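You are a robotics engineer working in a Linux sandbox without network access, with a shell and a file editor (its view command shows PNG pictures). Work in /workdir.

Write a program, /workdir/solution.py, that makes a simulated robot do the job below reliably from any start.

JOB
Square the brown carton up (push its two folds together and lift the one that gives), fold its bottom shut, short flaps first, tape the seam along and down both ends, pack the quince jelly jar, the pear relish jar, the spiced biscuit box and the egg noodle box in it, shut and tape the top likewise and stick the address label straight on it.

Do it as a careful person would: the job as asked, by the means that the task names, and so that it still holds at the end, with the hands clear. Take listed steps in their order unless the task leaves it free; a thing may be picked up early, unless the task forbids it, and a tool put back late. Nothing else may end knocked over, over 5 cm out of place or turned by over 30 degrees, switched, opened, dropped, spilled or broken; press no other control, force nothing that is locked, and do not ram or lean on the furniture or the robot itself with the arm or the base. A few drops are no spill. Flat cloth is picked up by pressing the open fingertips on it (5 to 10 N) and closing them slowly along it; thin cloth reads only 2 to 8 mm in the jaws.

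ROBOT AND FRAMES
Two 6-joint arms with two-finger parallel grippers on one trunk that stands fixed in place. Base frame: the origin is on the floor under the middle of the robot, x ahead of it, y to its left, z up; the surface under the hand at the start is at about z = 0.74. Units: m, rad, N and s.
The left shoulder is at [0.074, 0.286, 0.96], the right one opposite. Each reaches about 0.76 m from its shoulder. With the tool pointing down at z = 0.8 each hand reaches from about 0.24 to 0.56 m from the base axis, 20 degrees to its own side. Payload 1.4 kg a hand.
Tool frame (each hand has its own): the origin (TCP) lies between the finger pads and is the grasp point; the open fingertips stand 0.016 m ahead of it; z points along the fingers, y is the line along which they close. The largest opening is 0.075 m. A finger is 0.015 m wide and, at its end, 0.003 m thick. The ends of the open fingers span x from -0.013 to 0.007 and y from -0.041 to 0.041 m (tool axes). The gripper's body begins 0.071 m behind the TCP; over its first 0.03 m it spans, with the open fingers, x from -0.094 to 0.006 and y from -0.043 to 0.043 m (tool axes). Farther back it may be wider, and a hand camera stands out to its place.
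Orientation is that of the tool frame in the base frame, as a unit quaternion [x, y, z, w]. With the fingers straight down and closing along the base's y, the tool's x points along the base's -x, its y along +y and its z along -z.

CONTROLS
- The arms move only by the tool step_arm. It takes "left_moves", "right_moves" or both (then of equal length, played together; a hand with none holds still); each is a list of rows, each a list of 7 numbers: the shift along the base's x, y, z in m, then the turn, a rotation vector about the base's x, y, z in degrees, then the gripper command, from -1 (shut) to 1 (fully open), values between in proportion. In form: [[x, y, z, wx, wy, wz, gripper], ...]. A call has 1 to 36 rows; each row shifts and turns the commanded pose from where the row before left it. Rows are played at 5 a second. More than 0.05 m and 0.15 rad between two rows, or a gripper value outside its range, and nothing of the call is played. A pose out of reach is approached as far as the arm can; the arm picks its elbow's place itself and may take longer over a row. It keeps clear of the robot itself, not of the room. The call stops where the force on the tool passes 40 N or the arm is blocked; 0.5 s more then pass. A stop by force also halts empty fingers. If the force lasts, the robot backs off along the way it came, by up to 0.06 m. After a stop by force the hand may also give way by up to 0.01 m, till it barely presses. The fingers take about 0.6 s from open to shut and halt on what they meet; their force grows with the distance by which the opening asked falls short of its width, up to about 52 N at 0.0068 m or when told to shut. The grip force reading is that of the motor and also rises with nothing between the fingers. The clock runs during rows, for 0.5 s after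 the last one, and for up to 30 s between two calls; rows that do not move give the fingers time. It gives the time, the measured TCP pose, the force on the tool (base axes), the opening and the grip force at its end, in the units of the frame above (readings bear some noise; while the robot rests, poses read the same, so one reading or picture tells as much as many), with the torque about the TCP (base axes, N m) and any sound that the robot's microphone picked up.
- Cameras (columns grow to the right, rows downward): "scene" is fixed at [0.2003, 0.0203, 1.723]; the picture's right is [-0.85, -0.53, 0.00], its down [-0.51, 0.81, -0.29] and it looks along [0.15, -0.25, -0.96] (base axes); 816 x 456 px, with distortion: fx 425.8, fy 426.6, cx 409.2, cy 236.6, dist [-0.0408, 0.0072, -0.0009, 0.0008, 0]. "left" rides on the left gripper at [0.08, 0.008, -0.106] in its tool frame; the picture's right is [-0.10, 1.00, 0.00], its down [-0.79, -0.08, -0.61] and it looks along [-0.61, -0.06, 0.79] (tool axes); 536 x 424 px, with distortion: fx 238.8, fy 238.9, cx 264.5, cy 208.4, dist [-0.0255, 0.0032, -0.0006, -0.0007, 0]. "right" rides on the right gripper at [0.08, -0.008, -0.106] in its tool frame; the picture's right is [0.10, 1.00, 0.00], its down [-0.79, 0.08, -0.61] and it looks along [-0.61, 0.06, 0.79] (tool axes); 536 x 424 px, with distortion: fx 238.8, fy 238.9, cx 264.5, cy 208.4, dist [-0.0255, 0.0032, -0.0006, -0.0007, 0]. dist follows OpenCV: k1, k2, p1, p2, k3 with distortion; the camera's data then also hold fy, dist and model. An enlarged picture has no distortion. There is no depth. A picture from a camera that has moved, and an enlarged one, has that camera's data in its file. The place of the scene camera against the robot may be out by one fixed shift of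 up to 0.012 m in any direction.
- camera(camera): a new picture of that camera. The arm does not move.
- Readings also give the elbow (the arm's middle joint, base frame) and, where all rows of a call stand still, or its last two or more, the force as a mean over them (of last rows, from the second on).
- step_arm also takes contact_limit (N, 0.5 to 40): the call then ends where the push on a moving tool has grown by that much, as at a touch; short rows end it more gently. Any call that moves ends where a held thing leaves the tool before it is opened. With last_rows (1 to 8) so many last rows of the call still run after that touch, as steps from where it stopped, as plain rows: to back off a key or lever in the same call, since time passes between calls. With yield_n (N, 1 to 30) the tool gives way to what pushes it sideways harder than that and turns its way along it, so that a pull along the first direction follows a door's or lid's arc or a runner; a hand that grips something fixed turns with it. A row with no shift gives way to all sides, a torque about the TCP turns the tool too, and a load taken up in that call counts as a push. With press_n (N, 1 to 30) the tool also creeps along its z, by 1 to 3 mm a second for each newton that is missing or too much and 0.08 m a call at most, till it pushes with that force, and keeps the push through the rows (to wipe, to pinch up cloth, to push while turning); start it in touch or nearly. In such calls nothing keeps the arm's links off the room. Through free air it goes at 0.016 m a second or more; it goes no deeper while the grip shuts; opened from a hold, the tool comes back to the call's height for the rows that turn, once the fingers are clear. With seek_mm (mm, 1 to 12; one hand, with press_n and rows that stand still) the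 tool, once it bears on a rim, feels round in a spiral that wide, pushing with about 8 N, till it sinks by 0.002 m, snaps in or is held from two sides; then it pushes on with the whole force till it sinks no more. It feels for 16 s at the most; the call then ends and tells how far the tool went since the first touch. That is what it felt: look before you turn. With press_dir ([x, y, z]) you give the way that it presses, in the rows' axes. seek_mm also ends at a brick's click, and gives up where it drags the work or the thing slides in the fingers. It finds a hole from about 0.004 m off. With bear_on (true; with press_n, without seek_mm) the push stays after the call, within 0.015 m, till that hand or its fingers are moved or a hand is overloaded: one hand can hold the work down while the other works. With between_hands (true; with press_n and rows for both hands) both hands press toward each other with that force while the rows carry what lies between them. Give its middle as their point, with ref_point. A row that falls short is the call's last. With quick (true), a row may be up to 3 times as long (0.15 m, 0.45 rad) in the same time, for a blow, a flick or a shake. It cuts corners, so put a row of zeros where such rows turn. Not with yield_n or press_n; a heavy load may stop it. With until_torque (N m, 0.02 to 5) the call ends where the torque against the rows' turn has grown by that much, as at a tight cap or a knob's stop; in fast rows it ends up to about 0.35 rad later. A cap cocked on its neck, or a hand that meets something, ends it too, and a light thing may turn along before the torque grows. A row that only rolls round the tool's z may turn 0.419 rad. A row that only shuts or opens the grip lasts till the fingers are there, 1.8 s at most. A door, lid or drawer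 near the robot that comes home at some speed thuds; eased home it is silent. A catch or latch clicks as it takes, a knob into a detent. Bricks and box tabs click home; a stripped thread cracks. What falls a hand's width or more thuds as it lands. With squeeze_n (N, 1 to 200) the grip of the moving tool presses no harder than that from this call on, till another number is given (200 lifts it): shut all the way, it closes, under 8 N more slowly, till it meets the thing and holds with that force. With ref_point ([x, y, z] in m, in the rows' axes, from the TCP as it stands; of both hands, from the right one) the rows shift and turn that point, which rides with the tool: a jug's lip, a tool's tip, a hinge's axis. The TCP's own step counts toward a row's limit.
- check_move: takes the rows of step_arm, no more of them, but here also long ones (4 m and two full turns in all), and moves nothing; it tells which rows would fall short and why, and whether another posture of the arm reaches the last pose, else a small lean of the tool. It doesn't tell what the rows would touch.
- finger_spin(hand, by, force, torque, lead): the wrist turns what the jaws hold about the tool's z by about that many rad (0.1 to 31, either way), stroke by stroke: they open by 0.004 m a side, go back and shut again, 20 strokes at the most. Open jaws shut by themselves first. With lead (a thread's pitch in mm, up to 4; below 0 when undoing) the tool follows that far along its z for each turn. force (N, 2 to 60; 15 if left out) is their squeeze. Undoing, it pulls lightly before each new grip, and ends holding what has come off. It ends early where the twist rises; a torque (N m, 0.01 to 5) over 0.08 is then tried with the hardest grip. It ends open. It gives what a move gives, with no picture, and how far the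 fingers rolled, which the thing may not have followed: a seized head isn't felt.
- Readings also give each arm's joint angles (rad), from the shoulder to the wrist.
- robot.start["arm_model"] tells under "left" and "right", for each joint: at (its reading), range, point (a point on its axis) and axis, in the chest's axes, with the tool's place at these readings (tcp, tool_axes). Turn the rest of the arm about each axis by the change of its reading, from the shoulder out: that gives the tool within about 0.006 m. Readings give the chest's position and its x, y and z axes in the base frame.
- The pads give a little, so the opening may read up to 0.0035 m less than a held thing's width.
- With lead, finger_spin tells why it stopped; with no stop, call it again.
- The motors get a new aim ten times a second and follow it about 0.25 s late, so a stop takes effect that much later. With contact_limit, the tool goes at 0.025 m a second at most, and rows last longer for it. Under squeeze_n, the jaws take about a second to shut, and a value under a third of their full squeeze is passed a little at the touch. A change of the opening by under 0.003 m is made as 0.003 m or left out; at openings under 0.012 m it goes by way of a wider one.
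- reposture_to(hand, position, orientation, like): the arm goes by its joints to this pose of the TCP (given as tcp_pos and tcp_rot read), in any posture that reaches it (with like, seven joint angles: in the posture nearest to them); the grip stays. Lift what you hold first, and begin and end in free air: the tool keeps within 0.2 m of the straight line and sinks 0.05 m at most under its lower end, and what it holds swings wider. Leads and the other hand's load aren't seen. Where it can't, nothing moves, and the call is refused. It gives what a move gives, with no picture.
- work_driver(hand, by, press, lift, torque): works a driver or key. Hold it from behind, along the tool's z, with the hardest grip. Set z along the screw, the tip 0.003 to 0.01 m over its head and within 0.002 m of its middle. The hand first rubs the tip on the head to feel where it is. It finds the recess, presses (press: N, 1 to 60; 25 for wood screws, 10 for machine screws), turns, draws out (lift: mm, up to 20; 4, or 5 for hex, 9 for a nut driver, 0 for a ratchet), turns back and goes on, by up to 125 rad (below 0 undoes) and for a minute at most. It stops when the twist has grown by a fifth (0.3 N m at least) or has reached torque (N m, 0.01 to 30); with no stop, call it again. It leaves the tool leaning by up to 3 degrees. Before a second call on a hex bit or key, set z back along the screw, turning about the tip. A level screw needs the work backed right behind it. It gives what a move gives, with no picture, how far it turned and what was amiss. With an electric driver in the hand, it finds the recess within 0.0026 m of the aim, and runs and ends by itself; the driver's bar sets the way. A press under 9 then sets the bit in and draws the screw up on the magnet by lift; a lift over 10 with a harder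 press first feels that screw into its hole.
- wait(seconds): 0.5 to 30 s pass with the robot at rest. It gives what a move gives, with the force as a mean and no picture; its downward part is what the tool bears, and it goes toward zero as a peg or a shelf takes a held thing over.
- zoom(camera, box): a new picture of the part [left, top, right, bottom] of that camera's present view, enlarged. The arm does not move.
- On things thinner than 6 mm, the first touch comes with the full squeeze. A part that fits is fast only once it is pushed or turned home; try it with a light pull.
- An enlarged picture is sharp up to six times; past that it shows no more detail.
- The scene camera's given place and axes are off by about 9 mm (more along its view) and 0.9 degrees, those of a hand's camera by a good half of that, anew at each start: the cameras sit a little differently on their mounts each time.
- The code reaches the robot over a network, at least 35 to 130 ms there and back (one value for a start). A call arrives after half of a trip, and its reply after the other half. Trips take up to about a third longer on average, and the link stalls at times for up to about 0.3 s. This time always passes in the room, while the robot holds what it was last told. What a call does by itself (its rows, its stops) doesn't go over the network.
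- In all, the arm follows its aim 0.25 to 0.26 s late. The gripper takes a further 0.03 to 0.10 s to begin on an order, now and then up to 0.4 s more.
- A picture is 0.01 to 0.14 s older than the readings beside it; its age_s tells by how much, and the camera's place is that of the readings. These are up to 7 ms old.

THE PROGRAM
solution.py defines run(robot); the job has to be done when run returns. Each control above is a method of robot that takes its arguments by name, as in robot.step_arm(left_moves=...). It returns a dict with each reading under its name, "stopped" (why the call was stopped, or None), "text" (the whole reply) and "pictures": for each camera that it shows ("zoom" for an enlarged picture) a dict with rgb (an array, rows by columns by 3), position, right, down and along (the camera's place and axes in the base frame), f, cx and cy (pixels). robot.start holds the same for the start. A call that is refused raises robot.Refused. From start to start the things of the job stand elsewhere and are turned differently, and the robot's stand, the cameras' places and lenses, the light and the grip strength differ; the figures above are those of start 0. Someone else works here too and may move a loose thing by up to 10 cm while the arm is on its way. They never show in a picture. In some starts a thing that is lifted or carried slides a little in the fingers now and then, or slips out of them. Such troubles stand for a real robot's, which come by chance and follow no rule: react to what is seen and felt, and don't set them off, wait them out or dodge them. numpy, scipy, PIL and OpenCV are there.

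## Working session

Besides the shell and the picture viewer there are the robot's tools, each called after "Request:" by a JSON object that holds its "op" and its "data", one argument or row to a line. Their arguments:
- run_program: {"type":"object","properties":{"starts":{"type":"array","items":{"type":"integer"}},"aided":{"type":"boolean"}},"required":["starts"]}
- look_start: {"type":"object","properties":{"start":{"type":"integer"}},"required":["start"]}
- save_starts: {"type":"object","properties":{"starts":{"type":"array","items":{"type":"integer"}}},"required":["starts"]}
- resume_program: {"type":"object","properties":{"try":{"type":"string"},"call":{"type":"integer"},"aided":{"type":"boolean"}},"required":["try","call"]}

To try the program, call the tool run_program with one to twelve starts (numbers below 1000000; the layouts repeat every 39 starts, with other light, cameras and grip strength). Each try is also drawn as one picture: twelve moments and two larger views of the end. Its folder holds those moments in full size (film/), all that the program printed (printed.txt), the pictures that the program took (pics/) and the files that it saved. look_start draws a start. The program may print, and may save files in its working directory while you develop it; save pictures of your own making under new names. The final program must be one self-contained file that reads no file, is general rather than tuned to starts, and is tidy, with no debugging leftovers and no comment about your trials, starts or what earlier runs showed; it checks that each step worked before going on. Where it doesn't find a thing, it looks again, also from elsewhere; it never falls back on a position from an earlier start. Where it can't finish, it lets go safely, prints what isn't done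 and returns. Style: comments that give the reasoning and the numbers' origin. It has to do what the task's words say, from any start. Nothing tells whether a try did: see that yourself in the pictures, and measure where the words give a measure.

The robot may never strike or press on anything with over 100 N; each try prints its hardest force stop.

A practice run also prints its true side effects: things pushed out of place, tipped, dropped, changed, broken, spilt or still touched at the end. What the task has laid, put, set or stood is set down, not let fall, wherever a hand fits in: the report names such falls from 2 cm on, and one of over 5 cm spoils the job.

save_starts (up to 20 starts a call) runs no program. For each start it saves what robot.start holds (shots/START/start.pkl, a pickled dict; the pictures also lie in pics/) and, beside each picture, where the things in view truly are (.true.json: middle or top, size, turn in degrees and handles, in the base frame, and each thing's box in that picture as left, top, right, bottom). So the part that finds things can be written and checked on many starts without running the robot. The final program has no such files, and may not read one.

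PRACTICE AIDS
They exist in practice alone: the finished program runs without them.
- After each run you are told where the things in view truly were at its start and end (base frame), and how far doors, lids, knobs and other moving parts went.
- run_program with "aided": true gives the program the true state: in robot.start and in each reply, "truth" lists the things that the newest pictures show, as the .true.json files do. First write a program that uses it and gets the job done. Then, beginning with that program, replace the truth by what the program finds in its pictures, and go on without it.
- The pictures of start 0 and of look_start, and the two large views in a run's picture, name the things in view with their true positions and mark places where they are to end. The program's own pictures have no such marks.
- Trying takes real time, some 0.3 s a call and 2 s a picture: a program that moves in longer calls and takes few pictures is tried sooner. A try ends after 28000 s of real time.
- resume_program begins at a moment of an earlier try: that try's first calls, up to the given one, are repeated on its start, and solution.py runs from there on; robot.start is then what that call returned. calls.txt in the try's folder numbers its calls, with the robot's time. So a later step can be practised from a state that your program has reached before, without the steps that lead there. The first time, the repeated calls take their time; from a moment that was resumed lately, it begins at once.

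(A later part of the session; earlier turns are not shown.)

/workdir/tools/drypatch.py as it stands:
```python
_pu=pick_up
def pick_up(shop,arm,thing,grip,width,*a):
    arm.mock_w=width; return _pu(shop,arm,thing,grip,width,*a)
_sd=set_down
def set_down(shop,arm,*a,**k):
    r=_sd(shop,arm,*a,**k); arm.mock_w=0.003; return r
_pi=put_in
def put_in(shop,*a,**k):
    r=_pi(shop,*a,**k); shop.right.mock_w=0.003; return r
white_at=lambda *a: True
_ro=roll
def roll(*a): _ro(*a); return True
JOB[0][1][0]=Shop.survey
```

```bash
cd /workdir; cat src/k_pack.py src/l_label.py src/z_dev.py
```

```text
# ---------------------------------------------------------------- packing
# The hand fits between the flaps only with its jaws closing along the carton's length, near the
# middle, and with the fingers' straight edges toward a long wall. So the goods go in two rows of
# two, each against a long wall, and the carton stands endwise to the right arm, whose wrist can
# then face either wall.

class Slot:
    """How a good is packed: its size along the carton and across it, its place (x, and the side
    of y), the turns of the hand that grip it so, and how far from its middle it is held."""

    def __init__(self, size, x, side, yaws, squeeze, toward=0.0):
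        self.width, self.squeeze = size[0], squeeze
        self.frame = Pose((x, side * (WIDE - size[1] / 2 - 0.004), 0.006 - DEEP), rot(Z, -90 * side))
        # Any lower, and the hand's camera would meet a flap. The lean centres the hand's body between the flaps.
        hold = Pose((-toward, 0, 0.058), lean(0, 6))
        self.grips = [Pose(R=rot(Z, yaw)) @ hold for yaw in yaws]
        self.tool = self.frame @ hold


# Light boxes are spoilt by a hard grip.
SLOTS = [Slot((0.048, 0.075), -0.037, 1, (0, 180), 10, 0.012), Slot((0.06, 0.048), -0.033, -1, (90, 270), 10),
         *(Slot((0.05, 0.055), 0.038, side, range(0, 360, 20), 20) for side in (1, -1))]


def pack_place(shop):
    work = work_place(shop).p
    place = vec(max(0.39, shop.front(work[1]) + 0.095), max(work[1] - 0.06, min(work[1], -0.25)), TABLE)
    return level(*place[:2], bearing(shop.right, place) + 180, TABLE)


def reach_stations(pose, width):
    return [(pose, min(WIDEST, width + 0.026)), (pose @ Pose(-0.055 * Z), WIDEST), (pose + 0.06 * Z, width)]


def packable(shop, good, slot, pose):
    """The score and the grip with which the right hand can take a good from a pose, pointing straight down."""
    return shop.rank(shop.right, [(grip, reach_stations(pose @ grip, slot.width)) for grip in slot.grips], shop.all(good), False)


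def free_places(shop, good, slot):
    """Poses on the table or the parts board, clear of all else, from which a good can be packed."""
    spots = np.array([[x, y, BOARD + 0.03, 0.0] for x in np.arange(0.24, 0.5, 0.01) for y in np.arange(-0.2, 0.14, 0.01)])
    on_board = shop.board.shapes[0].beyond(shop.board.pose.inv() @ spots[:, :3])[:, :2].max(1)
    margins = [0.44 - np.linalg.norm(spots[:, :2] - (0.06, -0.3), axis=1), 0.56 - np.linalg.norm(spots[:, :2] - (0.06, 0.3), axis=1),
               3 * (np.abs(on_board + 0.005) - 0.03), spots[:, 0] - shop.front(0) - 0.04]
    margins += [shape.gaps(spots) - 0.055 for shape in shop.room(good, shop.board, shop.gun_board)]
    margins += [shape.gaps(spots) - 0.09 for shape in shop.carton.shapes]
    best = np.min(margins, 0).argmax()
    places = [level(*spots[best, :2], good.place[2] + turned, BOARD if on_board[best] < 0 else TABLE) for turned in range(-90, 91, 30)]
    scores = [packable(shop, good, slot, place)[0] for place in places]
    log('spot', spots[best, :2], np.min(margins, 0)[best].round(3), np.round(scores, 1))
    return [place for place, score in zip(places, scores) if score >= min(0.8, max(scores) - 0.1)]


def relay(shop, good, slot):
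    """Bring a good nearer with a leaning hand, as the right one has to point straight down to pack it."""
    places, size, plans = free_places(shop, good, slot), 2 * good.parts[0].half, []
    height = max(shape.corners()[:, 2].max() for shape in good.parts)
    for arm in shop.rig.arms:
        options = []
        for yaw in range(0, 360, 90 if good.period else 15):
            width = size[0] if yaw % 180 else size[1]
            for tilt in (0, 15, 30, 40, 50, -15, -30) if width < 0.065 else ():
                for askew in (0, -8, 8) if good.period else (0,):
                    grip = Pose((0, 0, height - 0.014), lean(yaw, tilt) @ rot(X, askew))
                    for place in places:
                        options.append(((arm, grip, width, place), reach_stations(good.pose @ grip, width) + reach_stations(place @ grip, width), askew))
        for exact in (True, False):
            score, key = shop.rank(arm, [option[:2] for option in options if exact == (option[2] == 0)], shop.all(good), False)
            plans.append((min(score, 1) - 0.7 * (not exact) - 0.01 * len(plans), key))
    score, key = max(plans, key=lambda plan: plan[0])
    SCORES.append(('relay', score)); log('relay', good.name, round(score, 2), key and (key[0].name, key[1].R[:, 2].round(2)))
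    if key is None:
        raise Trouble(f"{good.name} is out of reach")
    arm, grip, width, place = key
    shop.park(shop.other(arm))
    if pick_up(shop, arm, good, grip, width, slot.squeeze, 0.06):
        set_down(shop, arm, place)
    shop.park(shop.left)


def put_in(shop, slot, grip):
    """Lower the held good into the carton clear of the flaps, take it to its wall, and set it down there."""
    rig, right = shop.rig, shop.right

    def hand(height, off_wall=0.0, tilt=0.0):
        rim = shop.carton.pose
        pose = rim @ slot.tool @ Pose(-slid * X) + height * Z + off_wall * (rim.R @ slot.frame.R[:, 0])
        return pose.turned(rot(rim.R[:, 1], tilt), pose.p - 0.03 * Z)

    def sinks(pose):
        """One that stops short has come down on a neighbour."""
        rig.move(right, pose, step=0.008)
        return right.pose.p[2] < pose.p[2] + 0.016

    slid = 0.0
    # High up, the wrist cannot point straight down.
    tilt = shop.choose(right, [(tilt, [(hand(0.18, 0.018, tilt), 0)]) for tilt in (0, 8, 16)])
    shop.go(right, hand(0.18, 0.018, tilt))
    check_load(right)
    shop.see_held(right)
    slid = np.clip((right.hold.p - grip.inv().p)[0] / 2, -0.005, 0.005)
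    shop.see_carton(near=2, far=2)
    rig.move(right, hand(0.18, 0.018, tilt), step=0.015)
    for nudge in (0, 0.004, 0.008):
        outward = nudge * shop.carton.pose.R @ unit(np.sign(slot.frame.p) * (1, 1, 0))
        rig.move(right, hand(0.1, 0.012), hand(0.078) + outward, step=0.012)
        rig.settle(right)
        if sinks(hand(0.035) + outward) and sinks(hand(0) + outward):
            break
        shop.note("short")
        rig.move(right, hand(0.085), step=0.012)
        shop.see_carton(near=2, far=2)
    else:
        raise Trouble(f"{right.load.name} does not go into the carton")
    shop.note("in")
    check_load(right)
    right.carry(None)
    rig.move(right, right.target - 0.002 * Z, rows=3)
    right.grip = right.width
    rig.move(right, right.target, grip=right.width + 0.009, rows=5)
    shop.note("left")
    rig.move(right, hand(0.07), hand(0.135, 0.004), step=0.015)


def pack_next(shop):
    """Pack the good that is easiest to take; its place is then free for those out of reach."""
    right, waiting = shop.right, [(good, slot) for good, slot in zip(shop.goods, SLOTS) if good.pose]
    for _ in range(6 if waiting else 0):
        score, grip, good, slot = max(((*packable(shop, good, slot, good.pose), good, slot) for good, slot in waiting), key=lambda o: o[0])
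        log('direct', good.name, round(score, 2))
        if score < 0.4:
            relay(shop, *min(waiting, key=lambda each: norm(each[0].pose.p[:2] - (0.06, -0.3))))
        elif pick_up(shop, right, good, grip, slot.width, slot.squeeze, 0.06):
            put_in(shop, slot, grip)
            return
    if waiting:
        raise Trouble("the goods are not all packed")


def find_goods(shop):
    for good in shop.goods:
        if good.pose:
            shop.find(good, shop.left)


# ---------------------------------------------------------------- the label
# It bends only across its middle, where it droops by some 20 degrees. It comes off its backing,
# and off a finger, with a light pull, and sticks where it is pressed.

class LabelPinch:
    """A pinch on the overhang, in the frame of the label's middle as it lies. The hand is turned
    by so much from the label's length and slopes down by so much, as then does the half it holds."""

    def __init__(self, turned, slope, sign):
        self.ahead, sideways = rot(Z, turned) @ X, abs(sin(turned))
        tip = vec(0.016 - LABEL[0] / 2 - 0.005 * sideways, -0.02 * sin(turned), 0)
        self.meeting = at_point(tip, axes(self.ahead * cos(slope) - Z * sin(slope), y=sign * Z), TIP)
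        self.rise = (0.041 + 0.017 * sideways) * sin(slope) * Z  # keeps that half's lowest edge on the level
        self.shut = self.meeting + self.rise
        spin = math.radians(slope) * cross(Z, self.ahead)
        halves = (Pose(-LABEL[0] / 4 * X).turned(turn(spin), tip) + self.rise,
                  Pose(LABEL[0] / 4 * X).turned(turn(spin * X), tip) + sideways * self.rise)
        self.halves = [Box(pose, LABEL * (0.5, 1, 1), "white") for pose in halves]


def label_places(shop):
    """The label's frame on its feeder, and the two in which it lies straight along the seam."""
    return (shop.feeder.pose @ Pose(FEEDER[1].pose.p),
            [shop.carton.pose @ Pose(SHEET / 2 * Z, rot(Z, turned)) for turned in (0, 180)])


def plan_label(shop):
    """The hand, its pinch and the label's end on the seam; from straight ahead and nearly level if it can be."""
    fed, places = label_places(shop)
    boxes, plans = shop.room(shop.feeder) + shop.feeder.shapes[:1], []
    for turns in ((0,), (30, -30), (60, -60), (90, -90)):
        for slope in (12, 20, 30):
            for arm in shop.rig.arms:
                score, key = shop.rank(arm, [((arm, pinch, end), [(fed @ pinch.meeting, 0.024), (fed @ (pinch.meeting - 0.03 * pinch.ahead), 0.024),
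                                                                  (fed @ pinch.shut + 0.09 * Z, 0), (place @ pinch.shut, 0, *shop.carton.shapes),
                                                                  (place @ (pinch.shut - 0.04 * pinch.ahead), 0.01), (place @ pinch.shut + 0.06 * Z, 0)])
                                             for pinch in (LabelPinch(turned, slope, sign) for turned in turns for sign in (1, -1))
                                             for end, place in enumerate(places)], boxes, False)
                plans.append((min(score, 0.6) - 0.005 * len(plans), key))
    score, key = max(plans, key=lambda plan: plan[0])
    SCORES.append(('label', score)); log('label', round(score, 2), key and (key[0].name, key[1].meeting.R[:, 2].round(2), key[2]))
    if key is None:
        raise Trouble("the label is out of reach")
    return key


def white_at(shop, point):
    shares = colour_map(shop.glance(point, 0.1), ("white",), point[2])
    return shares[np.linalg.norm(MAP - point[:2], axis=-1) < 0.025].mean() > 0.25


def label_on(place, parts):
    label = Thing("the label", parts, (("white",), 0.002, LABEL[:2]), floor=place.p[2], period=360)
    label.pose = place
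    return label


def dab_options(place):
    """A hand's poses for pressing the label down with both fingertips; wiping would drag the carton along."""
    options = []
    for R in (lean(heading(place.R[:, 0]) + turned, tilt, roll) for turned in (0, 90, 180, 270) for tilt in (5, 20, 35, 50) for roll in (0, 180)):
        across = cross(R[:, 1], Z)
        reach = np.abs(across @ place.R) @ (LABEL * (0.25, 0.5, 0)) - 0.01
        dabs = [at_point(place @ (half * LABEL[0] / 4 * X) + share * reach * across, R, foremost(R, -Z))
                for half in (1, -1) for share in (0, 1, -1)]
        options.append((dabs, [(dabs[0] + 0.07 * Z, 0.04), *((pose, 0.04) for pose in dabs[:3])]))
    return options


OVER = 0.045 * Z + 0.01 * X  # drawn a little backward as it comes down, the drooping half spreads out and does not stub


def take_label(shop):
    """Pinch the label off its feeder, and hold it over the seam."""
    rig = shop.rig
    if not shop.label_plan or not shop.label_plan[0].load:
        shop.see_carton()
        shop.find(shop.feeder)
        arm, pinch, _ = shop.label_plan = plan_label(shop)
        shop.park(shop.other(arm))
        for _ in range(4):
            shop.go(arm, label_places(shop)[0] @ (pinch.meeting - 0.03 * pinch.ahead + 0.015 * Z), grip=0.024)
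            if shop.find(shop.feeder):
                break
        fed = label_places(shop)[0]
        rig.move(arm, fed @ (pinch.meeting - 0.028 * pinch.ahead), step=0.012)
        rig.settle(arm)
        rig.move(arm, fed @ pinch.meeting, step=0.008)
        rig.settle(arm)
        rig.move(arm, arm.target, grip=0.008, rows=4)
        rig.move(arm, fed @ pinch.shut, grip=0, rows=5, squeeze_n=25)
        shop.note("label", fed.p)
        rig.move(arm, fed @ (pinch.shut - 0.02 * pinch.ahead + 0.09 * Z), step=0.01)
        arm.carry(Thing("the label", [block((*LABEL[:2], 0.03), None, z=-0.04)], None), pinch.shut.inv())
        arm.source, arm.girth = None, arm.width
    arm, pinch, end = shop.label_plan
    place = label_places(shop)[1][end]
    shop.go(arm, place @ (pinch.shut + OVER + 0.015 * Z))
    shop.note("over")
    arm.held = arm.held[:0]
    if not white_at(shop, place @ (0.02 * Z)):
        arm.carry(None)
        raise Trouble("the label is not in the hand")


def lay_label(shop):
    """One hand lays the label along the seam, and holds on till the other presses its free half down."""
    rig, (holder, pinch, end) = shop.rig, shop.label_plan
    if not holder.load:
        return
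    presser, place = shop.other(holder), label_places(shop)[1][end]
    shop.go(holder, place @ (pinch.shut + OVER + 0.015 * Z))
    dabs = shop.choose(presser, dab_options(place), mate=[shop.mate(presser, place @ pinch.shut)])
    shop.go(presser, dabs[0] + 0.07 * Z, grip=0.04)
    shop.see_carton()
    aim = place = label_places(shop)[1][end]
    for _ in range(4):
        rig.move(holder, aim @ (pinch.shut + OVER), aim @ pinch.shut, step=0.01)
        rig.settle(holder, within=0.002)
        label = label_on(place, pinch.halves)
        shop.find(label)
        off = place.inv() @ label.pose
        if norm(off.p) < 0.008 and abs(heading(off.R[:, 0])) < 2:
            break
        aim = place @ label.pose.inv() @ aim
    dab = shop.choose(presser, dab_options(label.pose))[0]
    rig.move(presser, dab + 0.015 * Z, dab, step=0.012)
    rig.move(presser, dab, force=-3 * Z, rows=2)
    holder.carry(None)
    rig.play({holder: holder.line(holder.target - 0.2 * pinch.rise, rows=4), presser: [presser.goal]},
             {presser: (TIP, -9 * Z)}, {holder: 0.008})
    shop.note("tacked")
    rig.move(holder, holder.target - 0.04 * aim.R @ pinch.ahead, step=0.006)
    shop.park(holder)
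    rig.move(presser, presser.target + 0.015 * Z, rows=3)
    rig.move(presser, presser.target + 0.055 * Z, step=0.015)


def press_label(shop):
    """Dab the label down all over, and see that it lies straight."""
    rig, (holder, _, end) = shop.rig, shop.label_plan
    presser = shop.other(holder)

    def seen():
        shop.see_carton()
        label = label_on(label_places(shop)[1][end], [block(LABEL, "white")])
        shop.find(label, presser)
        return label.pose

    dabs = shop.choose(presser, dab_options(seen()))
    shop.go(presser, dabs[1] + 0.04 * Z, grip=0.04)
    for pose in dabs[1:] + dabs[:1]:
        rig.move(presser, pose + 0.025 * Z, pose, step=0.012)
        rig.move(presser, pose, force=-9 * Z, rows=3)
        rig.move(presser, pose + 0.015 * Z, rows=3)
    rig.move(presser, presser.target + 0.065 * Z, step=0.015)
    askew = wrap(heading(seen().R[:, 0]) - heading(shop.carton.pose.R[:, 0]), 180)
    shop.note("stuck")
    if abs(askew) > 5:
        raise Trouble("the label is stuck on askew")


# ================================================================ dev harness
import glob, json, os, pickle, sys, types, traceback, time
np.set_printoptions(precision=4, suppress=True, linewidth=190)
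DRY = False
_out = None


def log(*a):
    global _out
    if DRY: return print(*a)
    _out = _out or open('log.txt', 'w', buffering=1)
    print(f'[{PX.n} {PX.t:.0f}s]', *a, file=_out)


class Proxy:
    def __init__(s, robot):
        s.r, s.start, s.n, s.T, s.t, s.Refused = robot, robot.start, 0, {}, robot.start['time_s'], robot.Refused
        s.note(robot.start)

    def note(s, rep):
        s.now = {x['name'].replace('brown carton ', ''): x for x in rep.get('truth') or []}
        s.T.update(s.now); s.t = rep.get('time_s', s.t); s.last = rep

    def __getattr__(s, name):
        def call(**kw):
            rep = getattr(s.r, name)(**kw); s.n += 1; s.note(rep)
            t = rep['text']
            if rep.get('stopped'): log('   STOP', rep['stopped'][:150], where())
            if 'out of reach' in t and name == 'step_arm':
                i = t.index('out of reach'); log('   SHORT', t[max(0, i - 12):i + 270].replace('\n', ' '), where())
            if rep.get('heard'): log('   SOUND', str(rep['heard'])[:70], where())
            return rep
        return call


def where(n=2):
    skip = ('call', 'play', 'move', 'where', '_choose', 'choose', '_see', 'note', '_note', 'settle', '_find')
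    return '<' + ' '.join(f'{f.name}:{f.lineno}' for f in [f for f in traceback.extract_stack() if f.name not in skip][::-1][:n]) + '>'


def _register():
    m = sys.modules.setdefault('sol', types.ModuleType('sol'))
    for k, v in list(globals().items()):
        if isinstance(v, type) and v.__module__ in (__name__, 'builtins', 'sol') and k not in dir(__builtins__):
            v.__module__ = 'sol'; setattr(m, k, v)


def ck(name, shop):
    if DRY: return
    _register(); rig = shop.rig; r = rig.robot; rig.robot = shop.fit = None
    for v in rig.lenses.values(): v.rgb = None
    pickle.dump((shop, name, r.n, r.T), open(f'ck_{r.n:04d}_{r.t:.1f}_{name}.pkl', 'wb')); rig.robot = r
    log(f'== ck {name}')


def truth_text():
    s = ''; x = PX.now.get('brown carton')
    if x: s += f" C={x['centre']} yaw={x['yaw']:.0f} tilt={x['tilt']}"
    for n, x in sorted(PX.now.items()):
        if 'now' in x: s += f" {''.join(w[0] for w in n.split())}={x['now']:.0f}"
    return s


def keep(view, tag):
    if not DRY: cv2.imwrite(f'k{PX.n:04d}_{tag}.jpg', view.rgb[..., ::-1], [cv2.IMWRITE_JPEG_QUALITY, 88])
    return view


def keep_fit(fit, shapes, tag):
    tiles = []
    for o in getattr(fit, 'outlines', [])[-4:]:
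        v = o.view; s = 400 / max(v.size); img = cv2.resize(v.rgb, None, fx=s, fy=s, interpolation=cv2.INTER_AREA)
        for p, r in zip((v.project(o.place(shapes)[o.kept]) + .5) * s - .5, o.rim):
            if abs(p).max() < 900: cv2.circle(img, (int(p[0] * 16), int(p[1] * 16)), 16, (255, 0, 0) if r else (0, 80, 255), -1, cv2.LINE_AA, 4)
        t = np.zeros((400, 400, 3), np.uint8); t[:img.shape[0], :img.shape[1]] = img; tiles.append(t)
    if tiles: cv2.imwrite(f'k{PX.n:04d}_{tag}.jpg', np.hstack(tiles)[..., ::-1], [cv2.IMWRITE_JPEG_QUALITY, 88])


def _note(self, tag, point=None):
    s = ''
    for a in self.rig.arms:
        s += f' {a.name[0]}: F={a.felt().round(1)} err={(1000 * (a.pose.p - a.target.p)).round()} w={a.width:.4f}'
    if not DRY:
        lens = self.rig.preview(); p = self.carton.pose @ (-0.03 * Z) if point is None else point; u = lens.project(p); h = 0.2 * lens.f / norm(p - lens.pose.p)
        box = np.r_[np.maximum(u - h, 0), np.minimum(u + h, lens.size)]
        if (box[2:] - box[:2]).min() > 20: keep(self.rig.look(None, box), tag.replace(' ', '_'))
    log('NOTE', tag, s, truth_text())
Shop.note = _note
_see0, _choose0, _find0 = Shop.see_carton, Shop.choose, Shop.find


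def _see(self, *a, **k):
    if DRY:
        self.carton = (k.get('guesses') or [self.carton])[0]; return self.carton
    before, t0 = self.carton, time.process_time()
    try: return _see0(self, *a, **k)
    finally:
        c, f = self.carton, self.fit
        keep_fit(f, f.carton.shapes, 'fit')
        log(f'SEE q={f.quality:.2f} n={len(getattr(f,"outlines",[]))} {time.process_time() - t0:.0f}s d={(1000 * (c.pose.p - before.pose.p)[:2]).round()} p={c.pose.p.round(3)} yaw={heading(c.pose.R[:, 0]):.1f} skew={c.skew:.1f} folds={[round(v) for v in c.folds.values()]} |', truth_text(), where(1))


def why(self, arm, stations, boxes=None, mate=True):
    names = {id(CHEST): 'chest', id(TABLE_TOP): 'table'}; out = []
    mates = mate if isinstance(mate, list) else [self.mate(arm) if mate else None]
    for k, (pose, width, *touched) in enumerate(stations):
        others = mates[k % len(mates)]
        q = inverse(arm.side, pose); r = arm.room(q)
        if q is None: out.append((-9, f's{k}:far')); continue
        j = np.minimum(q - RANGE[:, 0], RANGE[:, 1] - q).argmin(); out.append((r / 0.15, f's{k}:J{j + 1} {r:.2f}'))
        for b in [CHEST, *(self.room() if boxes is None else boxes)]:
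            g = b.gaps(arm_balls(arm, q, width)[0]).min(); out.append((g / 0.012, f's{k}:{names.get(id(b), b.paint)} {g:.3f}'))
        for i, b in enumerate([TABLE_TOP, *touched]):
            g = clearance(arm, q, [], None, width, [b]); out.append((g / 0.012, f's{k}:touch{i - 1} {g:.3f}'))
        if others is not None: g = clearance(arm, q, [], others, width); out.append((g / 0.012, f's{k}:mate {g:.3f}'))
    out.sort(); return out[0][0], ', '.join(t for _, t in out[:3])


def _choose(self, arm, options, *a, **k):
    t = time.time(); options = list(options)
    try: key = _choose0(self, arm, options, *a, **k)
    except Trouble:
        rooms = [min(arm.room(inverse(arm.side, s[0])) for s in st) for _, st in options]
        for w in sorted(why(self, arm, options[i][1], *a, **k) for i in np.argsort(rooms)[-12:])[-3:]: log('  WHY', w[1], where(1))
        raise
    st = [s for kk, s in options if kk is key][0]; R = st[0][0].R
    log(f'choose {arm.name[0]} {self.score:.2f} #{[kk is key for kk, s in options].index(True)}/{len(options)} az={heading(R[:, 2]):.0f} tilt={math.degrees(math.acos(-R[2, 2])):.0f} x={R[:, 0].round(1)} {time.time() - t:.1f}s', why(self, arm, st, *a, **k)[1] if self.score < 0.9 else '', where(1))
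    SCORES.append((where(2), self.score)); return key


def _find(self, thing, *a):
    if DRY: return True
    before = thing.place; r = _find0(self, thing, *a)
    log(f'FIND {thing.name} q={self.fit.quality:.2f}', thing.place.round(3), 'moved', ((thing.place - before) * (1000, 1000, 1)).round(), where(1)); return r
Shop.see_carton, Shop.choose, Shop.find = _see, _choose, _find
_held0 = Shop.see_held


def _held(self, arm):
    if DRY: return True
    hold, thing = arm.hold, arm.load; r = _held0(self, arm); f = self.fit
    keep_fit(f, moved(arm.pose @ Pose((f.values[0], 0, f.values[1]), rot(Y, f.values[2])) @ hold, thing.parts), 'held')
    log(f'HELD q={f.quality:.2f} n={len(getattr(f,"outlines",[]))} slid={(f.values * (1000, 1000, 1)).round(1)} +-{(f.doubt * (1000, 1000, 1)).round(1)} w={arm.width:.4f} F={arm.felt().round(1)}', where(1)); return r
Shop.see_held = _held
SCORES = []
RESUME = '*'


def troubled(shop):
    if DRY: raise
    log('TROUBLE', traceback.format_exc()[-330:].replace('\n', ' | '))
    if shop.carton: shop.note('trouble')
_carry0, _run0 = carry_out, run
UNTIL = None


def carry_out(shop, step):
    try: ok = _carry0(shop, step)
    except Exception:
        if DRY: raise
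        log(traceback.format_exc()); print('CRASH in', step.__name__, traceback.format_exc()[-300:]); raise SystemExit
    ck(step.__name__, shop)
    if step.__name__ == UNTIL: raise SystemExit
    return ok


def run(robot):
    global PX
    PX = Proxy(robot)
    try: _run0(PX)
    except SystemExit: pass
    print(f'call {PX.n} t={PX.t:.0f}')
```

```bash
cd /workdir; cat tools/lg.sh tools/geo.py tools/ed.py; ls runs/054 runs/054/*| head -60; cat tools/dry.py | head -120
```

```text
#!/bin/bash
# lg.sh run start [from-pattern] : compact log
f=/workdir/runs/$1_start$2/log.txt
awk -v p="${3:-.}" '$0 ~ p {on=1} on' $f | grep -v '^  File\|^    [a-z~^]\|^  *[~^]\|^Trace\|^$' | sed -E 's/ [a-z]*t[f]=-?[0-3]( |$)/ /g; s/ [a-z]*t[f]=-?[0-3]( |$)/ /g; s/ [bflr]bf=-?[01]( |$)/ /g; s/ [bflr]bf=-?[01]( |$)/ /g; s/ [br]w=[0-9]+//g; s/folds=\[0, 0, 0, 0\] //; s/  +/ /g; s/\[ /[/g' | cut -c1-${W:-200}
exec(open('/workdir/tools/dry.py').read().split("def one(")[0])
g=runpy.run_path('/workdir/solution.py'); G=g['run'].__globals__; G['DRY']=True
G['Arm'].strain=lambda s: np.zeros(6)
def shop_of(n):
    mk=Mock(n); s=G['Shop'](mk); fake_survey(G,n,mk)(s); return s
globals().update({k:v for k,v in G.items() if not k.startswith('__') and k not in('run','log')})
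def sub(f,a,b,n=1):
    f='/workdir/src/'+f if '/' not in f else f
    s=open(f).read(); assert s.count(a)>=1,(f,a); assert n!=1 or s.count(a)==1,('many',f,a); open(f,'w').write(s.replace(a,b))
def cut(f,a,b,new):
    f='/workdir/src/'+f if '/' not in f else f
    s=open(f).read(); i=s.index(a); j=s.index(b,i+1) if b else len(s); open(f,'w').write(s[:i]+new+s[j:])
"""dry.py [-v] [layouts...] : run solution.py on a kinematic mock with perception bypassed"""
import sys,pickle,runpy,os,io,contextlib,traceback,collections
exec(open('/workdir/tools/lay.py').read().split("if __name__")[0])
class Mock:
    class Refused(Exception): pass
    def __init__(s,n):
        s.start=pickle.load(open(f'/workdir/shots/{n}/start.pkl','rb')); s.t=0
        s.pose={h:Pose(s.start[h+'_tcp_pos'],Rotation.from_quat(s.start[h+'_tcp_rot']).as_matrix()) for h in('left','right')}; s.g={'left':1,'right':1}
    def rep(s,**k):
        r=dict(s.start); r.update(stopped=None,text='',time_s=round(s.t,1),heard=None)
        for h,sd in(('left',-1),('right',1)):
            arm=getattr(s.shop,h); q=arm.goal-arm.sag(arm.goal)
            r[h+'_joint angles']=np.insert(q,2,0).tolist(); r[h+'_tcp_pos']=s.pose[h].p.tolist(); r[h+'_tcp_rot']=Rotation.from_matrix(s.pose[h].R).as_quat().tolist(); r[h+'_gripper_width']=max((s.g[h]+1)*0.0375,getattr(arm,'mock_w',0.003))
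        r.update(k); return r
    def step_arm(s,**kw):
        for h in('left','right'):
            for r in kw.get(h+'_moves',[]):
                assert norm(r[:3])<=0.05 and norm(np.radians(r[3:6]))<=0.15 and abs(r[6])<=1
                s.pose[h]=Pose(s.pose[h].p+r[:3],turn(np.radians(r[3:6]))@s.pose[h].R); s.g[h]=r[6]
        s.t+=0.5+0.2*max(len(kw.get(h+'_moves',[])) for h in('left','right')); return s.rep()
    def wait(s,seconds): s.t+=seconds; return s.rep()
    def camera(s,camera): return s.rep(pictures={camera:s.start['pictures'][camera]})
    def zoom(s,camera,box): return s.rep(pictures={'zoom':s.start['pictures'][camera]})
BOARDS={5:(0.5,0.14,-90),11:(0.365,-0.005,101),25:(0.47,0.16,-90),36:(0.43,0.08,-90)}
def fake_survey(G,n,mk):
    def survey(s):
        mk.shop=s; o=layout(n); lv=G['level']; rng=np.random.default_rng(n)
        B=lv(*BOARDS[n],TABLE) if n in BOARDS else lv(*o['B'].p[:2],heading(o['B'].R[:,0]),TABLE)
        s.board.pose=B; T=o['T']; yaw=heading(B.R[:,0])
        for th,nm,d in zip(s.goods,('spiced biscuit box','egg noodle box','pear relish jar','quince jelly jar'),((-0.052,-0.044),(0.057,-0.045),(0.047,-0.13),(-0.048,-0.13))):
            p=T[nm]['centre'] if nm in T else B@vec(*d,0); th.pose=lv(*p[:2],yaw,BOARD)
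        s.feeder.pose=lv(*(B@vec(0,0.075,0))[:2],yaw+90,BOARD)
        g=(o['G'].p[0],o['G'].p[1],heading(o['G'].R[:,0])) if 'G' in o else (B.p[0]+rng.uniform(-0.02,0.02),B.p[1]-rng.uniform(0.575,0.63),rng.uniform(-8,10))
        s.gun.pose=lv(*g,BOARD); s.gun_board.pose=lv(g[0],g[1],g[2]+90,TABLE)
        e=B.p[0]-rng.uniform(0.18,0.21); s.edge=lv(e,0,0,TABLE); s.card.pose=lv(e+0.39,B.p[1]-0.3,0,TABLE)
        K=o['K']; s.carton=G['Carton'](lv(*(K@vec(0.0675,0,0))[:2],heading(K.R[:,0]))@G['Pose'](-0.0505*Y,rot(X,90)),88).resting()
        s.rig.play({a:G['joint_line'](a.side,a.goal,G['PARKED']) for a in s.rig.arms})
    return survey
def one(n,verbose):
    g=runpy.run_path(os.environ.get('SOL','/workdir/solution.py')); G=g['run'].__globals__; G['DRY']=True; mk=Mock(n); S=G['Shop']
    S.survey=fake_survey(G,n,mk); G['Arm'].strain=lambda s: np.zeros(6)
    if os.path.exists('/workdir/tools/drypatch.py'): exec(open('/workdir/tools/drypatch.py').read(),G)
    buf=io.StringIO(); err=None
    try:
        with contextlib.redirect_stdout(sys.stdout if verbose else buf): g['run'](mk)
    except Exception as e: err=(traceback.format_exc()[-500:] if type(e).__name__!='Trouble' else f'{e} '+' '.join(f'{f.name}:{f.lineno}' for f in traceback.extract_tb(e.__traceback__)[3:]))
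    return n,err,mk.t,G['SCORES']
if __name__=='__main__':
    os.makedirs('/tmp/dry',exist_ok=True); os.chdir('/tmp/dry'); v='-v' in sys.argv; ns=[int(a) for a in sys.argv[1:] if a!='-v'] or range(39)
    import multiprocessing as mp
    res=[one(n,v) for n in ns] if len(ns)==1 else mp.get_context('fork').Pool(2).starmap(one,[(n,v) for n in ns],1)
    low=collections.defaultdict(list)
    errs=collections.defaultdict(list)
    for n,err,t,sc in res:
        if err: errs[err if 'File' in err else __import__('re').sub(r'\[.*?\]','[]',err)].append(n)
    for e,l in errs.items(): print('FAIL',l,e.replace('_choose','').replace('the ',''))
    for n,err,t,sc in res:
        for w,s in sc: low[w].append((round(s,2),n))
    print('ok',sum(not r[1] for r in res),'of',len(res),'time',round(np.mean([r[2] for r in res])))
    for w,l in low.items():
      if min(l)[0]<float(os.environ.get('LOW',0.9)): print(w,'median',np.median([s for s,_ in l]).round(2),'worst',' '.join(f'{s}({n})' for s,n in sorted(l)[:5]))ls: cannot access 'runs/054': No such file or directory
ls: cannot access 'runs/054/*': No such file or directory
```

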